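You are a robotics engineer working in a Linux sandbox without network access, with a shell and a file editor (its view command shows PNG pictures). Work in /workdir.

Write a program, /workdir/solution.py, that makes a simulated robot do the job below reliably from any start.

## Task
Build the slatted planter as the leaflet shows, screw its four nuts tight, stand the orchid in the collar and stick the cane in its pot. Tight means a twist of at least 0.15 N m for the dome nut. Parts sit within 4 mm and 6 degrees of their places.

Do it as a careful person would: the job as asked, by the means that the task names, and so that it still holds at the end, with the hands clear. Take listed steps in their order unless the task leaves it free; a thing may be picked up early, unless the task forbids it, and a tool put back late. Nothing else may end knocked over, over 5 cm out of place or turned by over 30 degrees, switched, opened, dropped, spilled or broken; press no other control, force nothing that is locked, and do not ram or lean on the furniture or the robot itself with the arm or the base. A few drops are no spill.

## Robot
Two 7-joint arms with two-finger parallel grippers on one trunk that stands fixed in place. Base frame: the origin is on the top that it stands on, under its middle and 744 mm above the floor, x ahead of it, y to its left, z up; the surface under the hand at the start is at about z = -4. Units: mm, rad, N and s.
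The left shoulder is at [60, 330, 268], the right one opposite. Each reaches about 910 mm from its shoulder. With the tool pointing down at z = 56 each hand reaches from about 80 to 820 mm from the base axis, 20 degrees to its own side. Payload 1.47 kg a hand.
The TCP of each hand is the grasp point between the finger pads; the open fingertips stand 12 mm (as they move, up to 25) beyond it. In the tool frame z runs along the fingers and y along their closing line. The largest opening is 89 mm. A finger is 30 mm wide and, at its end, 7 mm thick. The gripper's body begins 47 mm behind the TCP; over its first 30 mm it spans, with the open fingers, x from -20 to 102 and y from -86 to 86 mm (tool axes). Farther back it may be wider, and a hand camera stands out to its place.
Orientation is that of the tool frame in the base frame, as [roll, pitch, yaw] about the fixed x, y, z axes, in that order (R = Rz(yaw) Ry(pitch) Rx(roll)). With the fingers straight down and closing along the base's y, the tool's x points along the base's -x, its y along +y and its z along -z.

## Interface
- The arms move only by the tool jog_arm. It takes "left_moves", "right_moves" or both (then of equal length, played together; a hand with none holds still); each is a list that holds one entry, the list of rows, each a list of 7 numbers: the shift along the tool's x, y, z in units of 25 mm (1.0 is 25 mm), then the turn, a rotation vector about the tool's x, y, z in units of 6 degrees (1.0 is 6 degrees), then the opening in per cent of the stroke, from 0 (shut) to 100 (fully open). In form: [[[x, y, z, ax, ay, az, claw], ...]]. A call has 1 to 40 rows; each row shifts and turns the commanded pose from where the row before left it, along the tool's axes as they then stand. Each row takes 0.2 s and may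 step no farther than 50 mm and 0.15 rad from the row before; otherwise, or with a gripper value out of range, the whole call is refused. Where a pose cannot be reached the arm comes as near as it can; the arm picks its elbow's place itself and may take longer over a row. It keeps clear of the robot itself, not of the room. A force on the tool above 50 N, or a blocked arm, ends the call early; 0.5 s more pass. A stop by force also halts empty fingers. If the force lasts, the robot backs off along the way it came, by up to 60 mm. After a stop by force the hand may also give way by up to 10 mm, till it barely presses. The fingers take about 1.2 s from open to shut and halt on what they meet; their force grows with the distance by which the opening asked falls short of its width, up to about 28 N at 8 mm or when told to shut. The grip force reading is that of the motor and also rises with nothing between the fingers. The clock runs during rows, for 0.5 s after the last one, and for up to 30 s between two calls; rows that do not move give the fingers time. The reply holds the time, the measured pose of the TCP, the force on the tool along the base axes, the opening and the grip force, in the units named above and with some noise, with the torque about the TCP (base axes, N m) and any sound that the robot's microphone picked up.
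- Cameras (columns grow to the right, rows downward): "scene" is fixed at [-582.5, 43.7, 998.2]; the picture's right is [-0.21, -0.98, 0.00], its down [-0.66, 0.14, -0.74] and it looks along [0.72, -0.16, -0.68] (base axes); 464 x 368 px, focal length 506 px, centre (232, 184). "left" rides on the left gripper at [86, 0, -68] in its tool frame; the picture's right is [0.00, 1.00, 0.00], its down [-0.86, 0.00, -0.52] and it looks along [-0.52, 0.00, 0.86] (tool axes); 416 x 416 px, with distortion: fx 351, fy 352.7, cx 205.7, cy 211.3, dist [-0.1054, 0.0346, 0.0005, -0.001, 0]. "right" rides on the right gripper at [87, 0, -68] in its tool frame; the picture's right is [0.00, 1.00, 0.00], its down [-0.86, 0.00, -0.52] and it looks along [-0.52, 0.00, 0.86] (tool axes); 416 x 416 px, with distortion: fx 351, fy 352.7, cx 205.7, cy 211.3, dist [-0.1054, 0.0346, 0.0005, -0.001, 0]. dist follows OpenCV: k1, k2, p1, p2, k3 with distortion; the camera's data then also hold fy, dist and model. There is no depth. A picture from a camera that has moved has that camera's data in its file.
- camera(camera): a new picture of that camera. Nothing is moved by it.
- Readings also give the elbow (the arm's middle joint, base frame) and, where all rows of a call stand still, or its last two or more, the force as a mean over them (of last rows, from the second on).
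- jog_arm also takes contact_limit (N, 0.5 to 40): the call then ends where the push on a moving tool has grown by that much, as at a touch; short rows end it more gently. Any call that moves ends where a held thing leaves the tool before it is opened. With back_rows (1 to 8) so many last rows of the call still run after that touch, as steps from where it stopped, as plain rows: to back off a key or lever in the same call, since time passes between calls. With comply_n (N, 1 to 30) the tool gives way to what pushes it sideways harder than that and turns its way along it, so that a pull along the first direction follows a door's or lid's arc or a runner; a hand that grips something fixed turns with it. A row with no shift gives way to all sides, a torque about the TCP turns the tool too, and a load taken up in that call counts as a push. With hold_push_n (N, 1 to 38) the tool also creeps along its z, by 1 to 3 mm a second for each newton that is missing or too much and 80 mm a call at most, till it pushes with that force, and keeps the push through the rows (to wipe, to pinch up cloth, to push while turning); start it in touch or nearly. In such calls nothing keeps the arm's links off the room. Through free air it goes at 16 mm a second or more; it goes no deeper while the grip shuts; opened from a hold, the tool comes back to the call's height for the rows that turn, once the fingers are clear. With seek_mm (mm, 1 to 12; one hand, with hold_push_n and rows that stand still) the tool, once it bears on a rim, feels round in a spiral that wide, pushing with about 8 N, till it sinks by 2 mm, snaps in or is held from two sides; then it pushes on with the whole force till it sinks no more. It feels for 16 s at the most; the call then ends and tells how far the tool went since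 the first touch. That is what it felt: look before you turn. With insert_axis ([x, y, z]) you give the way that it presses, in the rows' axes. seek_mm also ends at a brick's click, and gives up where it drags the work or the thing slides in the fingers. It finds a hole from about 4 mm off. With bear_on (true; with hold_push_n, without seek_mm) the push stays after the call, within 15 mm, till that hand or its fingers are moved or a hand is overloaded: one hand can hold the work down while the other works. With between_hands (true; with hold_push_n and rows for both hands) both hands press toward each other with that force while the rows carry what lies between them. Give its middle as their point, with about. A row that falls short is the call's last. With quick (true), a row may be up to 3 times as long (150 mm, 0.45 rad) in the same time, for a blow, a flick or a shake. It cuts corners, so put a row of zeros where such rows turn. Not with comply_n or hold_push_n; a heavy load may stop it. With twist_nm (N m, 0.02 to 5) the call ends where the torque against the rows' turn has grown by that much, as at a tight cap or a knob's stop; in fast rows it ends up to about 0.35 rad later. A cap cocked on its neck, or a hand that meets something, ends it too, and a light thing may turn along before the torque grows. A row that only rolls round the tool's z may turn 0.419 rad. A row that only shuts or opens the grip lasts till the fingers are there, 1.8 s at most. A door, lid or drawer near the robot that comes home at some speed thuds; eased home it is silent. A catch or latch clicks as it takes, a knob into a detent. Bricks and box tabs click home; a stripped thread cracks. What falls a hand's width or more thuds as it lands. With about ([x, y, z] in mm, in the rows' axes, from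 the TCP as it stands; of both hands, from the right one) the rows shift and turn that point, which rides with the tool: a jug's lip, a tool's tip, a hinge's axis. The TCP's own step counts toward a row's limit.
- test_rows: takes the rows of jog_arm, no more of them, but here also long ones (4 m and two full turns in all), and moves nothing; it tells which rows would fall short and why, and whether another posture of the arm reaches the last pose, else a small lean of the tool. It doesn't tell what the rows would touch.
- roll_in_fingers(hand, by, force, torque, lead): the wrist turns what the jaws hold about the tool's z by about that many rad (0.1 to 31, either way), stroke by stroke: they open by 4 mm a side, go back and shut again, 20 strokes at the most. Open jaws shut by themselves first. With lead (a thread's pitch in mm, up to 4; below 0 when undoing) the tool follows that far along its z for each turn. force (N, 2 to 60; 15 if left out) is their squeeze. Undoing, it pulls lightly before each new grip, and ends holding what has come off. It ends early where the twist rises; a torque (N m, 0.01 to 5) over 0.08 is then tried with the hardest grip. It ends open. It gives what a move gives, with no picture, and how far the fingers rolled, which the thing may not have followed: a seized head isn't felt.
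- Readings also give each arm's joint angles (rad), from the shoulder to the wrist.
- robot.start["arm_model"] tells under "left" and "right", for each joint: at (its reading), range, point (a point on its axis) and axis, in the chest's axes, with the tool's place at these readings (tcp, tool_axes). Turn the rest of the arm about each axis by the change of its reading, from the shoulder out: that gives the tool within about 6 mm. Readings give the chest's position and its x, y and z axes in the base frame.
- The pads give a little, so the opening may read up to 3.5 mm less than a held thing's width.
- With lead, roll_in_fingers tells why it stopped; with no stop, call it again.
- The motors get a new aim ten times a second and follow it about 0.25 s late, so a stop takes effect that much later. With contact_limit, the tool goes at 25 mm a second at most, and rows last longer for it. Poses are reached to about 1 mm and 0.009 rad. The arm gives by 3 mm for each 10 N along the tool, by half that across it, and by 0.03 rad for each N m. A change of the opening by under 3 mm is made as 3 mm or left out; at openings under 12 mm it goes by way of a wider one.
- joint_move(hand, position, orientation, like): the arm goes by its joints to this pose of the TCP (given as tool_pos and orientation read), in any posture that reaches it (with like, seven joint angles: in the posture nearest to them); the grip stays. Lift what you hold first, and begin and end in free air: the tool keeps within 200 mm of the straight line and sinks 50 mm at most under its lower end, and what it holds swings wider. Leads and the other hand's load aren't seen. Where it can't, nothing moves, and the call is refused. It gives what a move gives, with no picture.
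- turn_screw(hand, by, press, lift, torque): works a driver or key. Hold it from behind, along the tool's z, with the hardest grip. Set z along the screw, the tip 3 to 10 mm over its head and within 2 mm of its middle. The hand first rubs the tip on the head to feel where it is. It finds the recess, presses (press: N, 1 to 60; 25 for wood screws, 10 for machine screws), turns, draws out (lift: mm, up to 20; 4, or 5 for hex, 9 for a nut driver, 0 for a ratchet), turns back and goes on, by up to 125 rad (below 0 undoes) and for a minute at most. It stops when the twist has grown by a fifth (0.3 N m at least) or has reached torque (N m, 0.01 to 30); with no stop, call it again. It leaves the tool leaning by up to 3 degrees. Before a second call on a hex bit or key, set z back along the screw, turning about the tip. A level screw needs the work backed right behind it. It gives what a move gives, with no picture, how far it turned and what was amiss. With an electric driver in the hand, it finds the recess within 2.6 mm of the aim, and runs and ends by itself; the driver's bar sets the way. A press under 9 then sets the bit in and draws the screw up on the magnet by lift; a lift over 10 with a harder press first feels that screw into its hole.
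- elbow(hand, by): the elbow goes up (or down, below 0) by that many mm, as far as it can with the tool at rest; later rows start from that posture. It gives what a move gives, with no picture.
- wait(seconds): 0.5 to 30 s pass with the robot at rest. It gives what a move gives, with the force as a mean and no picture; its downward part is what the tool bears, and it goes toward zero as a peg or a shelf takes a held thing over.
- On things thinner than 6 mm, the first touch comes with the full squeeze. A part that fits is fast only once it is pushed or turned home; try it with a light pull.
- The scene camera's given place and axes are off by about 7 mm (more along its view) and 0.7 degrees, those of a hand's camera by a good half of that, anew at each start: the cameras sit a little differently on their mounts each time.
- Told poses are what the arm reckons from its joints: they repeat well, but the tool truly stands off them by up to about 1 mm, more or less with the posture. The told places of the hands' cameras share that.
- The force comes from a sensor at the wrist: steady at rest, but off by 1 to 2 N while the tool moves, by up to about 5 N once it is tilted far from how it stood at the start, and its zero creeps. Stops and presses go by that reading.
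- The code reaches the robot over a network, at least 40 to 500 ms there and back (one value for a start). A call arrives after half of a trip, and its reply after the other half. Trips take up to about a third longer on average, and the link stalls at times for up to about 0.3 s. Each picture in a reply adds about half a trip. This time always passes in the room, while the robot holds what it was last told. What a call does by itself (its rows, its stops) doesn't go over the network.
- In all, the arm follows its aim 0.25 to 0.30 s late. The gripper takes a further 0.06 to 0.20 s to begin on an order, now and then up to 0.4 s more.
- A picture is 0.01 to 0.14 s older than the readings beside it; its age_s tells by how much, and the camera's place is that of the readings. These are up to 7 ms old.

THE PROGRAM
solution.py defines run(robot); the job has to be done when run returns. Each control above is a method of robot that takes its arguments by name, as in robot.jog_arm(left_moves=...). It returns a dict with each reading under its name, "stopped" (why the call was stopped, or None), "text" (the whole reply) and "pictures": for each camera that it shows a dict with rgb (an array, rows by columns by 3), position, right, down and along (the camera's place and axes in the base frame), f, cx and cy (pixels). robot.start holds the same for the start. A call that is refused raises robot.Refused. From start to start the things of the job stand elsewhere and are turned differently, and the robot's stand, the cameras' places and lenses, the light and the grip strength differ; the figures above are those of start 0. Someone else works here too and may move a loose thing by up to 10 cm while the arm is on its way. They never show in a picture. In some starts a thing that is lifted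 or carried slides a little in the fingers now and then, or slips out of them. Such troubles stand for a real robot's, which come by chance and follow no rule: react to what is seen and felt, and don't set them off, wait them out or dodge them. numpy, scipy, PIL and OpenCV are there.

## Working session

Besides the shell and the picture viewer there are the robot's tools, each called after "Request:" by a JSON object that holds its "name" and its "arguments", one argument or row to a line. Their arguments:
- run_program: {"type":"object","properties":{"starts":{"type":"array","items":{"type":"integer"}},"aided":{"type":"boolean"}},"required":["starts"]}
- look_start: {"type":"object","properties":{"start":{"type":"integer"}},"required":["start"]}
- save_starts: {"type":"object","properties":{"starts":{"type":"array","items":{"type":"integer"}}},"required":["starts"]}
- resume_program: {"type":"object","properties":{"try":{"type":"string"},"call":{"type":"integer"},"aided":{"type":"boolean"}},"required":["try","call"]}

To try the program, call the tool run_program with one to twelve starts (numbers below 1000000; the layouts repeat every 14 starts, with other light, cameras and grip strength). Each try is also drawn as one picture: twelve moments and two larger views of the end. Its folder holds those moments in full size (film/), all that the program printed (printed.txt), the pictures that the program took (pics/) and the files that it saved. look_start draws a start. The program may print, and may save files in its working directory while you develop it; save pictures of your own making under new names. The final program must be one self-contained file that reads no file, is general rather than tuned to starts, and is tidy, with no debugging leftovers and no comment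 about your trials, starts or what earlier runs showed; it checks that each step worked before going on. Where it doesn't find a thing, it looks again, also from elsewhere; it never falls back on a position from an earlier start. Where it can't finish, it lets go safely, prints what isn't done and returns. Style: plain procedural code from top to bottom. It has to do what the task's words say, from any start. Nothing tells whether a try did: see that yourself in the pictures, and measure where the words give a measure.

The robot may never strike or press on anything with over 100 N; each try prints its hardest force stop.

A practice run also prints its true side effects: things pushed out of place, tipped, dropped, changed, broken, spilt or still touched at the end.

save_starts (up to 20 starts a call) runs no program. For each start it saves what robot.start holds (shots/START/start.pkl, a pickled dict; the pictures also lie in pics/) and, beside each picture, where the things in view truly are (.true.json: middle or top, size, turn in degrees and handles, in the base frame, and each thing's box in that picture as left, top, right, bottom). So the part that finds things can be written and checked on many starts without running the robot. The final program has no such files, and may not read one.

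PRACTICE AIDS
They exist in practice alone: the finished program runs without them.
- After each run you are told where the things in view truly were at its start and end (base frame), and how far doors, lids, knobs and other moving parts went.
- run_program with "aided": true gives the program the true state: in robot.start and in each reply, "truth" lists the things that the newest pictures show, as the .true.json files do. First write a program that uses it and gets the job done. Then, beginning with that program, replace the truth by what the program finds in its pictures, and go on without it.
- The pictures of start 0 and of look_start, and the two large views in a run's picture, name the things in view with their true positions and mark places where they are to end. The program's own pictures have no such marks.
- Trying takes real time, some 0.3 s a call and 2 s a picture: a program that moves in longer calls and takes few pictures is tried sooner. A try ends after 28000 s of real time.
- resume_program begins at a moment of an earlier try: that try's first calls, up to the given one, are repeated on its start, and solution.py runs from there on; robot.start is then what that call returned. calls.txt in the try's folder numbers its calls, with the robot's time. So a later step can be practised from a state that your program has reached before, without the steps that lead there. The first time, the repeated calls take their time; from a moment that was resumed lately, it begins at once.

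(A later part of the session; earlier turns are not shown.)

Request:
{"name": "run_program", "arguments": {
  "starts": [64,66,67,68,69,70,71,72,73,74,75,76],
  "aided": false
}}

```text
start 64: the program ran to its end; ended at 1257 s after 628 calls; force stops 0; side effects: none; picture: runs/027_start64/film.png
truly, at the start (base frame, mm): planter frame middle [467.0, -45.0, 47.0], turned 158.0 degrees; dark slat middle [190.0, 140.0, 1.0], turned -35.0 degrees; dark slat middle [372.0, 144.0, 1.0], turned -103.0 degrees; pale slat middle [247.0, -138.0, 1.0], turned -178.0 degrees; pale slat middle [475.0, -253.0, 1.0], turned 36.0 degrees; dark slat middle [236.0, -22.0, 1.0], turned -76.0 degrees; dark slat middle [256.0, 383.0, 1.0], turned 112.0 degrees; pale slat middle [343.0, -514.0, 1.0], turned 13.0 degrees; pale slat middle [207.0, -320.0, 1.0], turned -55.0 degrees; dark slat middle [557.0, 282.0, 1.0], turned 95.0 degrees; dark slat middle [449.0, 368.0, 1.0], turned -178.0 degrees; potted orchid middle [526.0, -403.0, 97.0], turned -166.0 degrees; orchid cane middle [324.0, -397.0, 63.0], turned -84.0 degrees; dome nut middle [309.0, 38.0, 3.0], turned 85.0 degrees; dome nut middle [325.0, -51.0, 3.0], turned 53.0 degrees; dome nut middle [337.0, 422.0, 3.0], turned -101.0 degrees
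truly, at the end (base frame, mm): planter frame middle [472.0, -47.0, 47.0], turned 158.0 degrees; dark slat middle [420.0, -27.0, 55.0], turned -112.0 degrees; dark slat middle [420.0, -26.0, 27.0], turned -111.0 degrees; pale slat middle [493.0, 4.0, 69.0], turned 158.0 degrees; pale slat middle [452.0, -100.0, 41.0], turned -22.0 degrees; dark slat middle [524.0, -68.0, 27.0], turned -112.0 degrees; dark slat middle [524.0, -68.0, 83.0], turned 68.0 degrees; pale slat middle [493.0, 5.0, 41.0], turned -21.0 degrees; pale slat middle [452.0, -99.0, 69.0], turned -22.0 degrees; dark slat middle [420.0, -27.0, 83.0], turned 68.0 degrees; dark slat middle [524.0, -68.0, 55.0], turned 69.0 degrees; potted orchid middle [462.0, -44.0, 123.0], turned -23.0 degrees; dome nut middle [399.0, -79.0, 99.0], turned -10.0 degrees; dome nut middle [440.0, 25.0, 99.0], turned 112.0 degrees
The planter is finished.

start 66: the program ran to its end; ended at 1524 s after 772 calls; force stops 0; side effects: none; picture: runs/027_start66/film.png
truly, at the start (base frame, mm): planter frame middle [328.0, -191.0, 44.0], turned 176.0 degrees; dark slat middle [346.0, -52.0, -2.0], turned -5.0 degrees; dark slat middle [485.0, -183.0, -2.0], turned 90.0 degrees; pale slat middle [310.0, -301.0, -2.0], turned -3.0 degrees; pale slat middle [350.0, -369.0, -2.0], turned 177.0 degrees; dark slat middle [383.0, 85.0, -2.0], turned -13.0 degrees; dark slat middle [479.0, 244.0, -2.0], turned -83.0 degrees; pale slat middle [313.0, -625.0, -2.0], turned 3.0 degrees; dark slat middle [213.0, 99.0, -2.0], turned -133.0 degrees; dark slat middle [279.0, 265.0, -2.0], turned -171.0 degrees; potted orchid middle [471.0, -550.0, 94.0], turned -88.0 degrees; orchid cane middle [336.0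, -519.0, 60.0], turned -98.0 degrees; dome nut middle [452.0, -297.0, 0.0], turned -87.0 degrees; dome nut middle [485.0, -73.0, 0.0], turned 164.0 degrees; dome nut middle [589.0, 61.0, 0.0], turned -122.0 degrees; dome nut middle [212.0, -93.0, 0.0], turned 157.0 degrees
truly, at the end (base frame, mm): planter frame middle [331.0, -192.0, 44.0], turned 175.0 degrees; dark slat middle [276.0, -187.0, 52.0], turned -95.0 degrees; dark slat middle [388.0, -197.0, 52.0], turned 85.0 degrees; pale slat middle [336.0, -136.0, 38.0], turned -5.0 degrees; pale slat middle [337.0, -136.0, 66.0], turned 175.0 degrees; dark slat middle [275.0, -187.0, 24.0], turned -95.0 degrees; dark slat middle [388.0, -197.0, 24.0], turned -95.0 degrees; pale slat middle [326.0, -248.0, 38.0], turned -5.0 degrees; pale slat middle [327.0, -248.0, 66.0], turned -5.0 degrees; dark slat middle [276.0, -188.0, 80.0], turned 85.0 degrees; dark slat middle [388.0, -196.0, 80.0], turned 85.0 degrees; potted orchid middle [323.0, -191.0, 120.0], turned -5.0 degrees; orchid cane middle [333.0, -191.0, 146.0], turned -74.0 degrees; dome nut middle [382.0, -253.0, 96.0], turned -12.0 degrees; dome nut middle [392.0, -141.0, 96.0], turned -116.0 degrees; dome nut middle [271.0, -243.0, 96.0], turned -105.0 degrees
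Trouble with a nut: stopped (left hand): the held thing left the tool; the commanded pose is now the measured one
Trouble with a nut: stopped in row 6 (right hand): the held thing left the tool; the commanded pose is now the measured one
The planter is finished.

start 67: the program ran to its end; ended at 1358 s after 670 calls; force stops 0; side effects: none; picture: runs/027_start67/film.png
truly, at the start (base frame, mm): planter frame middle [378.0, -192.0, 48.0], turned -98.0 degrees; dark slat middle [229.0, -169.0, 3.0], turned 91.0 degrees; dark slat middle [328.0, 15.0, 3.0], turned 2.0 degrees; pale slat middle [317.0, -320.0, 3.0], turned 6.0 degrees; pale slat middle [344.0, -615.0, 3.0], turned 23.0 degrees; dark slat middle [363.0, -62.0, 3.0], turned -23.0 degrees; dark slat middle [315.0, 87.0, 3.0], turned -7.0 degrees; pale slat middle [313.0, -389.0, 3.0], turned -1.0 degrees; pale slat middle [184.0, -428.0, 3.0], turned -2.0 degrees; dark slat middle [310.0, 134.0, 3.0], turned 0.0 degrees; dark slat middle [148.0, 96.0, 3.0], turned -140.0 degrees; potted orchid middle [571.0, -575.0, 99.0], turned 167.0 degrees; orchid cane middle [414.0, -521.0, 65.0], turned -100.0 degrees; dome nut middle [486.0, 43.0, 5.0], turned -162.0 degrees; dome nut middle [491.0, -283.0, 5.0], turned 140.0 degrees; dome nut middle [511.0, -18.0, 5.0], turned -177.0 degrees
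truly, at the end (base frame, mm): planter frame middle [380.0, -191.0, 48.0], turned -98.0 degrees; dark slat middle [372.0, -247.0, 29.0], turned 172.0 degrees; dark slat middle [388.0, -135.0, 29.0], turned 172.0 degrees; pale slat middle [325.0, -183.0, 43.0], turned -98.0 degrees; pale slat middle [436.0, -199.0, 43.0], turned 82.0 degrees; dark slat middle [372.0, -246.0, 84.0], turned -8.0 degrees; dark slat middle [372.0, -246.0, 57.0], turned 172.0 degrees; pale slat middle [436.0, -199.0, 70.0], turned 82.0 degrees; pale slat middle [325.0, -182.0, 70.0], turned 82.0 degrees; dark slat middle [388.0, -136.0, 84.0], turned -8.0 degrees; dark slat middle [388.0, -135.0, 57.0], turned 172.0 degrees; potted orchid middle [379.0, -199.0, 125.0], turned 82.0 degrees; orchid cane middle [381.0, -190.0, 151.0], turned 11.0 degrees; dome nut middle [427.0, -254.0, 100.0], turned 124.0 degrees; dome nut middle [332.0, -127.0, 100.0], turned -176.0 degrees; dome nut middle [316.0, -238.0, 100.0], turned 142.0 degrees
The planter is finished.

start 68: the program ran to its end; ended at 1352 s after 706 calls; force stops 0; side effects: none; picture: runs/027_start68/film.png
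truly, at the start (base frame, mm): planter frame middle [291.0, -83.0, 51.0], turned 158.0 degrees; dark slat middle [251.0, 49.0, 6.0], turned 2.0 degrees; dark slat middle [262.0, 97.0, 6.0], turned 6.0 degrees; pale slat middle [389.0, -207.0, 6.0], turned 7.0 degrees; pale slat middle [342.0, -520.0, 6.0], turned -147.0 degrees; dark slat middle [293.0, 155.0, 6.0], turned -174.0 degrees; dark slat middle [260.0, 201.0, 6.0], turned 3.0 degrees; pale slat middle [204.0, -245.0, 6.0], turned -17.0 degrees; pale slat middle [217.0, -364.0, 6.0], turned 7.0 degrees; dark slat middle [344.0, 274.0, 6.0], turned -170.0 degrees; dark slat middle [369.0, 409.0, 6.0], turned 40.0 degrees; potted orchid middle [500.0, -372.0, 102.0], turned 164.0 degrees; orchid cane middle [286.0, -430.0, 68.0], turned -75.0 degrees; dome nut middle [362.0, -260.0, 8.0], turned 143.0 degrees; dome nut middle [387.0, 66.0, 8.0], turned -179.0 degrees; dome nut middle [487.0, 311.0, 8.0], turned -21.0 degrees
truly, at the end (base frame, mm): planter frame middle [295.0, -82.0, 51.0], turned 158.0 degrees; dark slat middle [347.0, -103.0, 87.0], turned 68.0 degrees; dark slat middle [244.0, -62.0, 87.0], turned -112.0 degrees; pale slat middle [316.0, -31.0, 46.0], turned 158.0 degrees; pale slat middle [275.0, -134.0, 46.0], turned 158.0 degrees; dark slat middle [348.0, -103.0, 60.0], turned -112.0 degrees; dark slat middle [244.0, -61.0, 60.0], turned 68.0 degrees; pale slat middle [315.0, -30.0, 73.0], turned -22.0 degrees; pale slat middle [275.0, -134.0, 73.0], turned -22.0 degrees; dark slat middle [244.0, -61.0, 32.0], turned -112.0 degrees; dark slat middle [347.0, -104.0, 32.0], turned -112.0 degrees; potted orchid middle [287.0, -79.0, 128.0], turned -21.0 degrees; orchid cane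 middle [296.0, -82.0, 154.0], turned -37.0 degrees; dome nut middle [222.0, -113.0, 103.0], turned 113.0 degrees; dome nut middle [326.0, -155.0, 103.0], turned 172.0 degrees; dome nut middle [264.0, -9.0, 103.0], turned -141.0 degrees
Trouble with a nut: stopped (left hand): the held thing left the tool; the commanded pose is now the measured one
The planter is finished.

start 69: the program ran to its end; ended at 1552 s after 751 calls; force stops 0; side effects: none; picture: runs/027_start69/film.png
truly, at the start (base frame, mm): planter frame middle [351.0, 247.0, 49.0], turned -92.0 degrees; dark slat middle [329.0, 369.0, 4.0], turned -6.0 degrees; dark slat middle [327.0, 421.0, 4.0], turned -4.0 degrees; pale slat middle [438.0, 45.0, 4.0], turned 22.0 degrees; pale slat middle [172.0, 229.0, 4.0], turned -81.0 degrees; dark slat middle [423.0, 657.0, 4.0], turned -65.0 degrees; dark slat middle [369.0, 526.0, 4.0], turned 4.0 degrees; pale slat middle [136.0, 67.0, 4.0], turned 13.0 degrees; pale slat middle [334.0, -39.0, 4.0], turned -3.0 degrees; dark slat middle [353.0, 481.0, 4.0], turned -4.0 degrees; dark slat middle [248.0, 620.0, 4.0], turned -100.0 degrees; potted orchid middle [553.0, -62.0, 100.0], turned 11.0 degrees; orchid cane middle [387.0, -127.0, 66.0], turned -84.0 degrees; dome nut middle [470.0, 220.0, 6.0], turned -91.0 degrees; dome nut middle [529.0, 523.0, 6.0], turned 35.0 degrees; dome nut middle [483.0, 280.0, 6.0], turned -128.0 degrees
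truly, at the end (base frame, mm): planter frame middle [350.0, 253.0, 49.0], turned -90.0 degrees; dark slat middle [351.0, 309.0, 30.0], turned 0.0 degrees; dark slat middle [351.0, 197.0, 58.0], turned 0.0 degrees; pale slat middle [406.0, 254.0, 44.0], turned -90.0 degrees; pale slat middle [295.0, 253.0, 71.0], turned -90.0 degrees; dark slat middle [351.0, 197.0, 30.0], turned -179.0 degrees; dark slat middle [350.0, 309.0, 85.0], turned -180.0 degrees; pale slat middle [407.0, 254.0, 71.0], turned -90.0 degrees; pale slat middle [295.0, 252.0, 44.0], turned 90.0 degrees; dark slat middle [351.0, 197.0, 85.0], turned 0.0 degrees; dark slat middle [350.0, 309.0, 58.0], turned -180.0 degrees; potted orchid middle [351.0, 262.0, 126.0], turned -90.0 degrees; orchid cane middle [351.0, 251.0, 152.0], turned -83.0 degrees; dome nut middle [407.0, 197.0, 101.0], turned -99.0 degrees; dome nut middle [295.0, 196.0, 101.0], turned -180.0 degrees; dome nut middle [294.0, 308.0, 101.0], turned 15.0 degrees
The planter is finished.

start 70: the program ran to its end; ended at 1257 s after 632 calls; force stops 0; side effects: none; picture: runs/027_start70/film.png
truly, at the start (base frame, mm): planter frame middle [486.0, -164.0, 48.0], turned -51.0 degrees; dark slat middle [375.0, -366.0, 2.0], turned -36.0 degrees; dark slat middle [383.0, -76.0, 2.0], turned 54.0 degrees; pale slat middle [526.0, -286.0, 2.0], turned 45.0 degrees; pale slat middle [575.0, -302.0, 2.0], turned 49.0 degrees; dark slat middle [410.0, 71.0, 2.0], turned -43.0 degrees; dark slat middle [206.0, 164.0, 2.0], turned -126.0 degrees; pale slat middle [553.0, -468.0, 2.0], turned 48.0 degrees; pale slat middle [617.0, -526.0, 2.0], turned 36.0 degrees; dark slat middle [264.0, -76.0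, 2.0], turned 30.0 degrees; dark slat middle [101.0, -62.0, 2.0], turned 38.0 degrees; potted orchid middle [793.0, -323.0, 98.0], turned -6.0 degrees; orchid cane middle [755.0, -454.0, 64.0], turned -53.0 degrees; dome nut middle [204.0, -236.0, 4.0], turned 156.0 degrees; dome nut middle [126.0, 172.0, 4.0], turned -82.0 degrees; dome nut middle [349.0, 70.0, 4.0], turned -63.0 degrees
truly, at the end (base frame, mm): planter frame middle [489.0, -163.0, 48.0], turned -53.0 degrees; dark slat middle [523.0, -207.0, 28.0], turned 37.0 degrees; dark slat middle [455.0, -118.0, 28.0], turned 38.0 degrees; pale slat middle [445.0, -197.0, 70.0], turned 127.0 degrees; pale slat middle [534.0, -129.0, 70.0], turned -52.0 degrees; dark slat middle [524.0, -207.0, 56.0], turned -143.0 degrees; dark slat middle [455.0, -119.0, 84.0], turned -143.0 degrees; pale slat middle [446.0, -198.0, 42.0], turned -53.0 degrees; pale slat middle [534.0, -129.0, 42.0], turned -52.0 degrees; dark slat middle [456.0, -119.0, 56.0], turned 38.0 degrees; dark slat middle [523.0, -208.0, 84.0], turned -143.0 degrees; potted orchid middle [484.0, -155.0, 124.0], turned -53.0 degrees; orchid cane middle [491.0, -163.0, 150.0], turned 15.0 degrees; dome nut middle [411.0, -153.0, 100.0], turned 37.0 degrees; dome nut middle [500.0, -85.0, 100.0], turned -81.0 degrees; dome nut middle [568.0, -174.0, 100.0], turned -93.0 degrees
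The planter is finished.

start 71: the program ran to its end; ended at 1423 s after 773 calls; force stops 0; side effects: none; picture: runs/027_start71/film.png
truly, at the start (base frame, mm): planter frame middle [314.0, -157.0, 45.0], turned -119.0 degrees; dark slat middle [97.0, -132.0, -1.0], turned -144.0 degrees; dark slat middle [129.0, -2.0, -1.0], turned -45.0 degrees; pale slat middle [231.0, -279.0, -1.0], turned -4.0 degrees; pale slat middle [313.0, -338.0, -1.0], turned 164.0 degrees; dark slat middle [302.0, 144.0, -1.0], turned -41.0 degrees; dark slat middle [445.0, 304.0, -1.0], turned -74.0 degrees; pale slat middle [380.0, -582.0, -1.0], turned 9.0 degrees; pale slat middle [219.0, -430.0, -1.0], turned -6.0 degrees; dark slat middle [534.0, 129.0, -1.0], turned -131.0 degrees; dark slat middle [277.0, 233.0, -1.0], turned 170.0 degrees; potted orchid middle [387.0, -462.0, 95.0], turned 167.0 degrees; orchid cane middle [163.0, -530.0, 61.0], turned -65.0 degrees; dome nut middle [354.0, -20.0, 1.0], turned 7.0 degrees; dome nut middle [392.0, 55.0, 1.0], turned 137.0 degrees; leaflet middle [566.0, -182.0, 124.0], turned -92.0 degrees
truly, at the end (base frame, mm): planter frame middle [316.0, -159.0, 45.0], turned -120.0 degrees; dark slat middle [344.0, -111.0, 81.0], turned -30.0 degrees; dark slat middle [289.0, -208.0, 81.0], turned -29.0 degrees; pale slat middle [365.0, -187.0, 67.0], turned -120.0 degrees; pale slat middle [267.0, -131.0, 39.0], turned 60.0 degrees; dark slat middle [344.0, -110.0, 53.0], turned -29.0 degrees; dark slat middle [289.0, -208.0, 25.0], turned -30.0 degrees; pale slat middle [365.0, -186.0, 39.0], turned 60.0 degrees; pale slat middle [267.0, -132.0, 67.0], turned -119.0 degrees; dark slat middle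 [344.0, -110.0, 25.0], turned 150.0 degrees; dark slat middle [289.0, -208.0, 53.0], turned 150.0 degrees; potted orchid middle [312.0, -168.0, 121.0], turned 61.0 degrees; orchid cane middle [317.0, -158.0, 147.0], turned 55.0 degrees; dome nut middle [240.0, -180.0, 97.0], turned -91.0 degrees; dome nut middle [295.0, -82.0, 97.0], turned -106.0 degrees; dome nut middle [392.0, -138.0, 97.0], turned -112.0 degrees
The planter is finished.

start 72: the program ran to its end; ended at 1703 s after 730 calls; force stops 0; side effects: none; picture: runs/027_start72/film.png
truly, at the start (base frame, mm): planter frame middle [242.0, -114.0, 51.0], turned 106.0 degrees; dark slat middle [248.0, 11.0, 6.0], turned -174.0 degrees; dark slat middle [328.0, 54.0, 6.0], turned 1.0 degrees; pale slat middle [314.0, -291.0, 6.0], turned 32.0 degrees; pale slat middle [428.0, -63.0, 6.0], turned 104.0 degrees; dark slat middle [323.0, 113.0, 6.0], turned -178.0 degrees; dark slat middle [326.0, 165.0, 6.0], turned 0.0 degrees; pale slat middle [338.0, -386.0, 6.0], turned -178.0 degrees; pale slat middle [561.0, -436.0, 6.0], turned -10.0 degrees; dark slat middle [253.0, 221.0, 6.0], turned 18.0 degrees; dark slat middle [528.0, 168.0, 6.0], turned 176.0 degrees; potted orchid middle [467.0, -325.0, 102.0], turned -90.0 degrees; orchid cane middle [345.0, -537.0, 68.0], turned -111.0 degrees; dome nut middle [366.0, 11.0, 8.0], turned -110.0 degrees; dome nut middle [547.0, 121.0, 8.0], turned 101.0 degrees; dome nut middle [370.0, -132.0, 8.0], turned -40.0 degrees
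truly, at the end (base frame, mm): planter frame middle [244.0, -116.0, 51.0], turned 106.0 degrees; dark slat middle [259.0, -171.0, 87.0], turned -164.0 degrees; dark slat middle [228.0, -63.0, 87.0], turned -164.0 degrees; pale slat middle [190.0, -132.0, 46.0], turned 106.0 degrees; pale slat middle [297.0, -100.0, 46.0], turned 106.0 degrees; dark slat middle [259.0, -171.0, 60.0], turned -164.0 degrees; dark slat middle [228.0, -62.0, 60.0], turned 16.0 degrees; pale slat middle [190.0, -132.0, 73.0], turned -74.0 degrees; pale slat middle [297.0, -101.0, 73.0], turned 106.0 degrees; dark slat middle [259.0, -170.0, 32.0], turned 16.0 degrees; dark slat middle [229.0, -62.0, 32.0], turned -163.0 degrees; potted orchid middle [247.0, -124.0, 128.0], turned 106.0 degrees; orchid cane middle [245.0, -117.0, 154.0], turned 27.0 degrees; dome nut middle [205.0, -185.0, 103.0], turned -162.0 degrees; dome nut middle [313.0, -154.0, 103.0], turned 48.0 degrees; dome nut middle [282.0, -47.0, 103.0], turned -77.0 degrees
Trouble with a nut: stopped (left hand): the held thing left the tool; the commanded pose is now the measured one
The planter is finished.

start 73: the program ran to its end; ended at 1548 s after 728 calls; force stops 0; side effects: none; picture: runs/027_start73/film.png
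truly, at the start (base frame, mm): planter frame middle [478.0, 143.0, 47.0], turned 175.0 degrees; dark slat middle [261.0, 347.0, 2.0], turned 131.0 degrees; dark slat middle [290.0, 214.0, 2.0], turned 133.0 degrees; pale slat middle [258.0, 138.0, 2.0], turned -8.0 degrees; pale slat middle [420.0, -35.0, 2.0], turned -14.0 degrees; dark slat middle [288.0, 498.0, 2.0], turned -81.0 degrees; dark slat middle [488.0, 433.0, 2.0], turned 168.0 degrees; pale slat middle [262.0, 90.0, 2.0], turned 161.0 degrees; pale slat middle [232.0, -108.0, 2.0], turned -11.0 degrees; dark slat middle [597.0, 320.0, 2.0], turned -106.0 degrees; dark slat middle [342.0, 685.0, 2.0], turned -26.0 degrees; potted orchid middle [529.0, -214.0, 98.0], turned 62.0 degrees; orchid cane middle [392.0, -232.0, 64.0], turned -89.0 degrees; dome nut middle [672.0, 443.0, 4.0], turned 96.0 degrees; dome nut middle [493.0, 318.0, 4.0], turned -171.0 degrees; dome nut middle [567.0, 504.0, 4.0], turned -83.0 degrees
truly, at the end (base frame, mm): planter frame middle [482.0, 146.0, 47.0], turned 176.0 degrees; dark slat middle [538.0, 143.0, 84.0], turned 86.0 degrees; dark slat middle [537.0, 143.0, 56.0], turned 86.0 degrees; pale slat middle [478.0, 91.0, 70.0], turned -4.0 degrees; pale slat middle [486.0, 203.0, 42.0], turned -4.0 degrees; dark slat middle [426.0, 151.0, 84.0], turned -94.0 degrees; dark slat middle [426.0, 150.0, 28.0], turned 86.0 degrees; pale slat middle [486.0, 203.0, 70.0], turned -4.0 degrees; pale slat middle [478.0, 91.0, 42.0], turned -5.0 degrees; dark slat middle [426.0, 150.0, 56.0], turned 86.0 degrees; dark slat middle [537.0, 143.0, 28.0], turned -94.0 degrees; potted orchid middle [473.0, 146.0, 124.0], turned -1.0 degrees; orchid cane middle [483.0,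 146.0, 150.0], turned -24.0 degrees; dome nut middle [430.0, 206.0, 100.0], turned -94.0 degrees; dome nut middle [533.0, 87.0, 100.0], turned 54.0 degrees; dome nut middle [541.0, 198.0, 100.0], turned 148.0 degrees
Trouble with a slat of layer 4: stopped (right hand): the held thing left the tool; the commanded pose is now the measured one
The planter is finished.

start 74: the program ran to its end; ended at 1509 s after 803 calls; force stops 0; side effects: none; picture: runs/027_start74/film.png
truly, at the start (base frame, mm): planter frame middle [544.0, -59.0, 43.0], turned 115.0 degrees; dark slat middle [335.0, -119.0, -2.0], turned 162.0 degrees; dark slat middle [481.0, 124.0, -2.0], turned 136.0 degrees; pale slat middle [739.0, 230.0, -2.0], turned 102.0 degrees; pale slat middle [670.0, -7.0, -2.0], turned 100.0 degrees; dark slat middle [250.0, 87.0, -2.0], turned 98.0 degrees; dark slat middle [218.0, 245.0, -2.0], turned -118.0 degrees; pale slat middle [634.0, 171.0, -2.0], turned -79.0 degrees; pale slat middle [813.0, -10.0, -2.0], turned -105.0 degrees; dark slat middle [111.0, -90.0, -2.0], turned 110.0 degrees; dark slat middle [189.0, -9.0, -2.0], turned 88.0 degrees; potted orchid middle [844.0, 320.0, 94.0], turned 41.0 degrees; orchid cane middle [874.0, 201.0, 60.0], turned 27.0 degrees; dome nut middle [190.0, 139.0, 0.0], turned 0.0 degrees; dome nut middle [528.0, 241.0, 0.0], turned 164.0 degrees; dome nut middle [373.0, 136.0, 0.0], turned 54.0 degrees
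truly, at the end (base frame, mm): planter frame middle [549.0, -58.0, 43.0], turned 115.0 degrees; dark slat middle [526.0, -8.0, 24.0], turned -155.0 degrees; dark slat middle [573.0, -109.0, 24.0], turned 25.0 degrees; pale slat middle [601.0, -35.0, 65.0], turned -65.0 degrees; pale slat middle [600.0, -34.0, 38.0], turned 115.0 degrees; dark slat middle [573.0, -109.0, 52.0], turned -155.0 degrees; dark slat middle [526.0, -8.0, 79.0], turned -155.0 degrees; pale slat middle [499.0, -83.0, 38.0], turned -65.0 degrees; pale slat middle [499.0, -82.0, 65.0], turned -65.0 degrees; dark slat middle [573.0, -109.0, 79.0], turned -155.0 degrees; dark slat middle [526.0, -8.0, 52.0], turned -155.0 degrees; potted orchid middle [553.0, -66.0, 120.0], turned 115.0 degrees; orchid cane middle [548.0, -57.0, 146.0], turned -69.0 degrees; dome nut middle [522.0, -133.0, 95.0], turned -72.0 degrees; dome nut middle [576.0, 16.0, 95.0], turned -153.0 degrees; dome nut middle [624.0, -86.0, 95.0], turned 15.0 degrees
Trouble with a nut: the nut does not go into its place
The planter is finished.

start 75: the program ran to its end; ended at 1284 s after 617 calls; force stops 0; side effects: none; picture: runs/027_start75/film.png
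truly, at the start (base frame, mm): planter frame middle [427.0, -111.0, 44.0], turned 91.0 degrees; dark slat middle [406.0, 241.0, -2.0], turned -91.0 degrees; dark slat middle [563.0, -101.0, -2.0], turned -84.0 degrees; pale slat middle [298.0, -317.0, -2.0], turned 136.0 degrees; pale slat middle [674.0, -448.0, -2.0], turned -8.0 degrees; dark slat middle [261.0, 346.0, -2.0], turned -162.0 degrees; dark slat middle [527.0, 261.0, -2.0], turned -106.0 degrees; pale slat middle [168.0, -459.0, -2.0], turned -112.0 degrees; pale slat middle [395.0, -402.0, -2.0], turned 0.0 degrees; dark slat middle [342.0, 75.0, -2.0], turned 116.0 degrees; dark slat middle [175.0, 195.0, -2.0], turned -114.0 degrees; potted orchid middle [468.0, -286.0, 94.0], turned 102.0 degrees; orchid cane middle [432.0, -537.0, 60.0], turned -57.0 degrees; dome nut middle [259.0, -208.0, 0.0], turned 37.0 degrees; dome nut middle [231.0, -160.0, 0.0], turned -42.0 degrees; dome nut middle [462.0, 131.0, 0.0], turned -14.0 degrees
truly, at the end (base frame, mm): planter frame middle [431.0, -112.0, 44.0], turned 90.0 degrees; dark slat middle [431.0, -56.0, 24.0], turned -180.0 degrees; dark slat middle [431.0, -168.0, 80.0], turned 180.0 degrees; pale slat middle [488.0, -112.0, 66.0], turned -90.0 degrees; pale slat middle [488.0, -112.0, 38.0], turned 90.0 degrees; dark slat middle [432.0, -56.0, 80.0], turned 180.0 degrees; dark slat middle [432.0, -56.0, 52.0], turned -180.0 degrees; pale slat middle [376.0, -112.0, 66.0], turned 90.0 degrees; pale slat middle [376.0, -112.0, 38.0], turned 90.0 degrees; dark slat middle [432.0, -168.0, 24.0], turned 0.0 degrees; dark slat middle [432.0, -168.0, 52.0], turned 180.0 degrees; potted orchid middle [431.0, -121.0, 120.0], turned 89.0 degrees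; orchid cane middle [431.0, -112.0, 146.0], turned 63.0 degrees; dome nut middle [376.0, -56.0, 96.0], turned 88.0 degrees; dome nut middle [488.0, -56.0, 96.0], turned 19.0 degrees; dome nut middle [375.0, -168.0, 96.0], turned -73.0 degrees
The planter is finished.

start 76: the program ran to its end; ended at 2245 s after 1251 calls; force stops 0; side effects: none; picture: runs/027_start76/film.png
truly, at the start (base frame, mm): planter frame middle [259.0, -313.0, 44.0], turned -94.0 degrees; dark slat middle [577.0, -39.0, -2.0], turned -144.0 degrees; dark slat middle [136.0, -98.0, -2.0], turned -64.0 degrees; pale slat middle [383.0, -394.0, -2.0], turned -110.0 degrees; pale slat middle [264.0, -479.0, -2.0], turned -8.0 degrees; dark slat middle [462.0, 82.0, -2.0], turned 167.0 degrees; pale slat middle [-3.0, -608.0, -2.0], turned -84.0 degrees; pale slat middle [59.0, -480.0, -2.0], turned 19.0 degrees; dark slat middle [273.0, -189.0, -2.0], turned -22.0 degrees; dark slat middle [321.0, 192.0, -2.0], turned -39.0 degrees; potted orchid middle [307.0, -631.0, 94.0], turned -5.0 degrees; orchid cane middle [183.0, -640.0, 60.0], turned -103.0 degrees; dome nut middle [427.0, -207.0, 0.0], turned 20.0 degrees; dome nut middle [384.0, -58.0, 0.0], turned -42.0 degrees; dome nut middle [447.0, -100.0, 0.0], turned 18.0 degrees; leaflet middle [567.0, -351.0, 124.0], turned -101.0 degrees
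truly, at the end (base frame, mm): planter frame middle [260.0, -322.0, 44.0], turned -98.0 degrees; dark slat middle [253.0, -378.0, 52.0], turned -8.0 degrees; dark slat middle [268.0, -267.0, 80.0], turned -8.0 degrees; pale slat middle [205.0, -314.0, 38.0], turned -98.0 degrees; pale slat middle [316.0, -329.0, 38.0], turned 82.0 degrees; dark slat middle [269.0, -267.0, 24.0], turned 172.0 degrees; dark slat middle [268.0, -267.0, 52.0], turned 172.0 degrees; pale slat middle [316.0, -330.0, 66.0], turned 82.0 degrees; pale slat middle [206.0, -314.0, 66.0], turned -98.0 degrees; dark slat middle [253.0, -377.0, 80.0], turned -8.0 degrees; dark slat middle [253.0, -378.0, 24.0], turned -8.0 degrees; potted orchid middle [307.0, -631.0, 94.0], turned -5.0 degrees; orchid cane middle [183.0, -640.0, 60.0], turned -103.0 degrees; dome nut middle [213.0, -259.0, 96.0], turned 155.0 degrees; dome nut middle [197.0, -370.0, 96.0], turned -39.0 degrees; dome nut middle [323.0, -274.0, 96.0], turned 28.0 degrees
Trouble with a slat of layer 5: the slat does not go into its place
Trouble with a slat of layer 5: stopped (right hand): the held thing left the tool; the commanded pose is now the measured one
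Trouble with a slat of layer 5: stopped (right hand): the held thing left the tool; the commanded pose is now the measured one
Trouble with a nut: the nut does not get tight
Trouble with a nut: stopped in row 6 (left hand): the held thing left the tool; the commanded pose is now the measured one
Trouble with a nut: stopped in row 6 (left hand): the held thing left the tool; the commanded pose is now the measured one
Trouble with a nut: the nut does not get tight
Trouble with a nut: the nut is out of reach
Trouble with a nut: the nut is out of reach
Trouble with a nut: the nut is out of reach
Trouble with a nut: the nut is out of reach
Not done: a nut, the orchid, the cane
```

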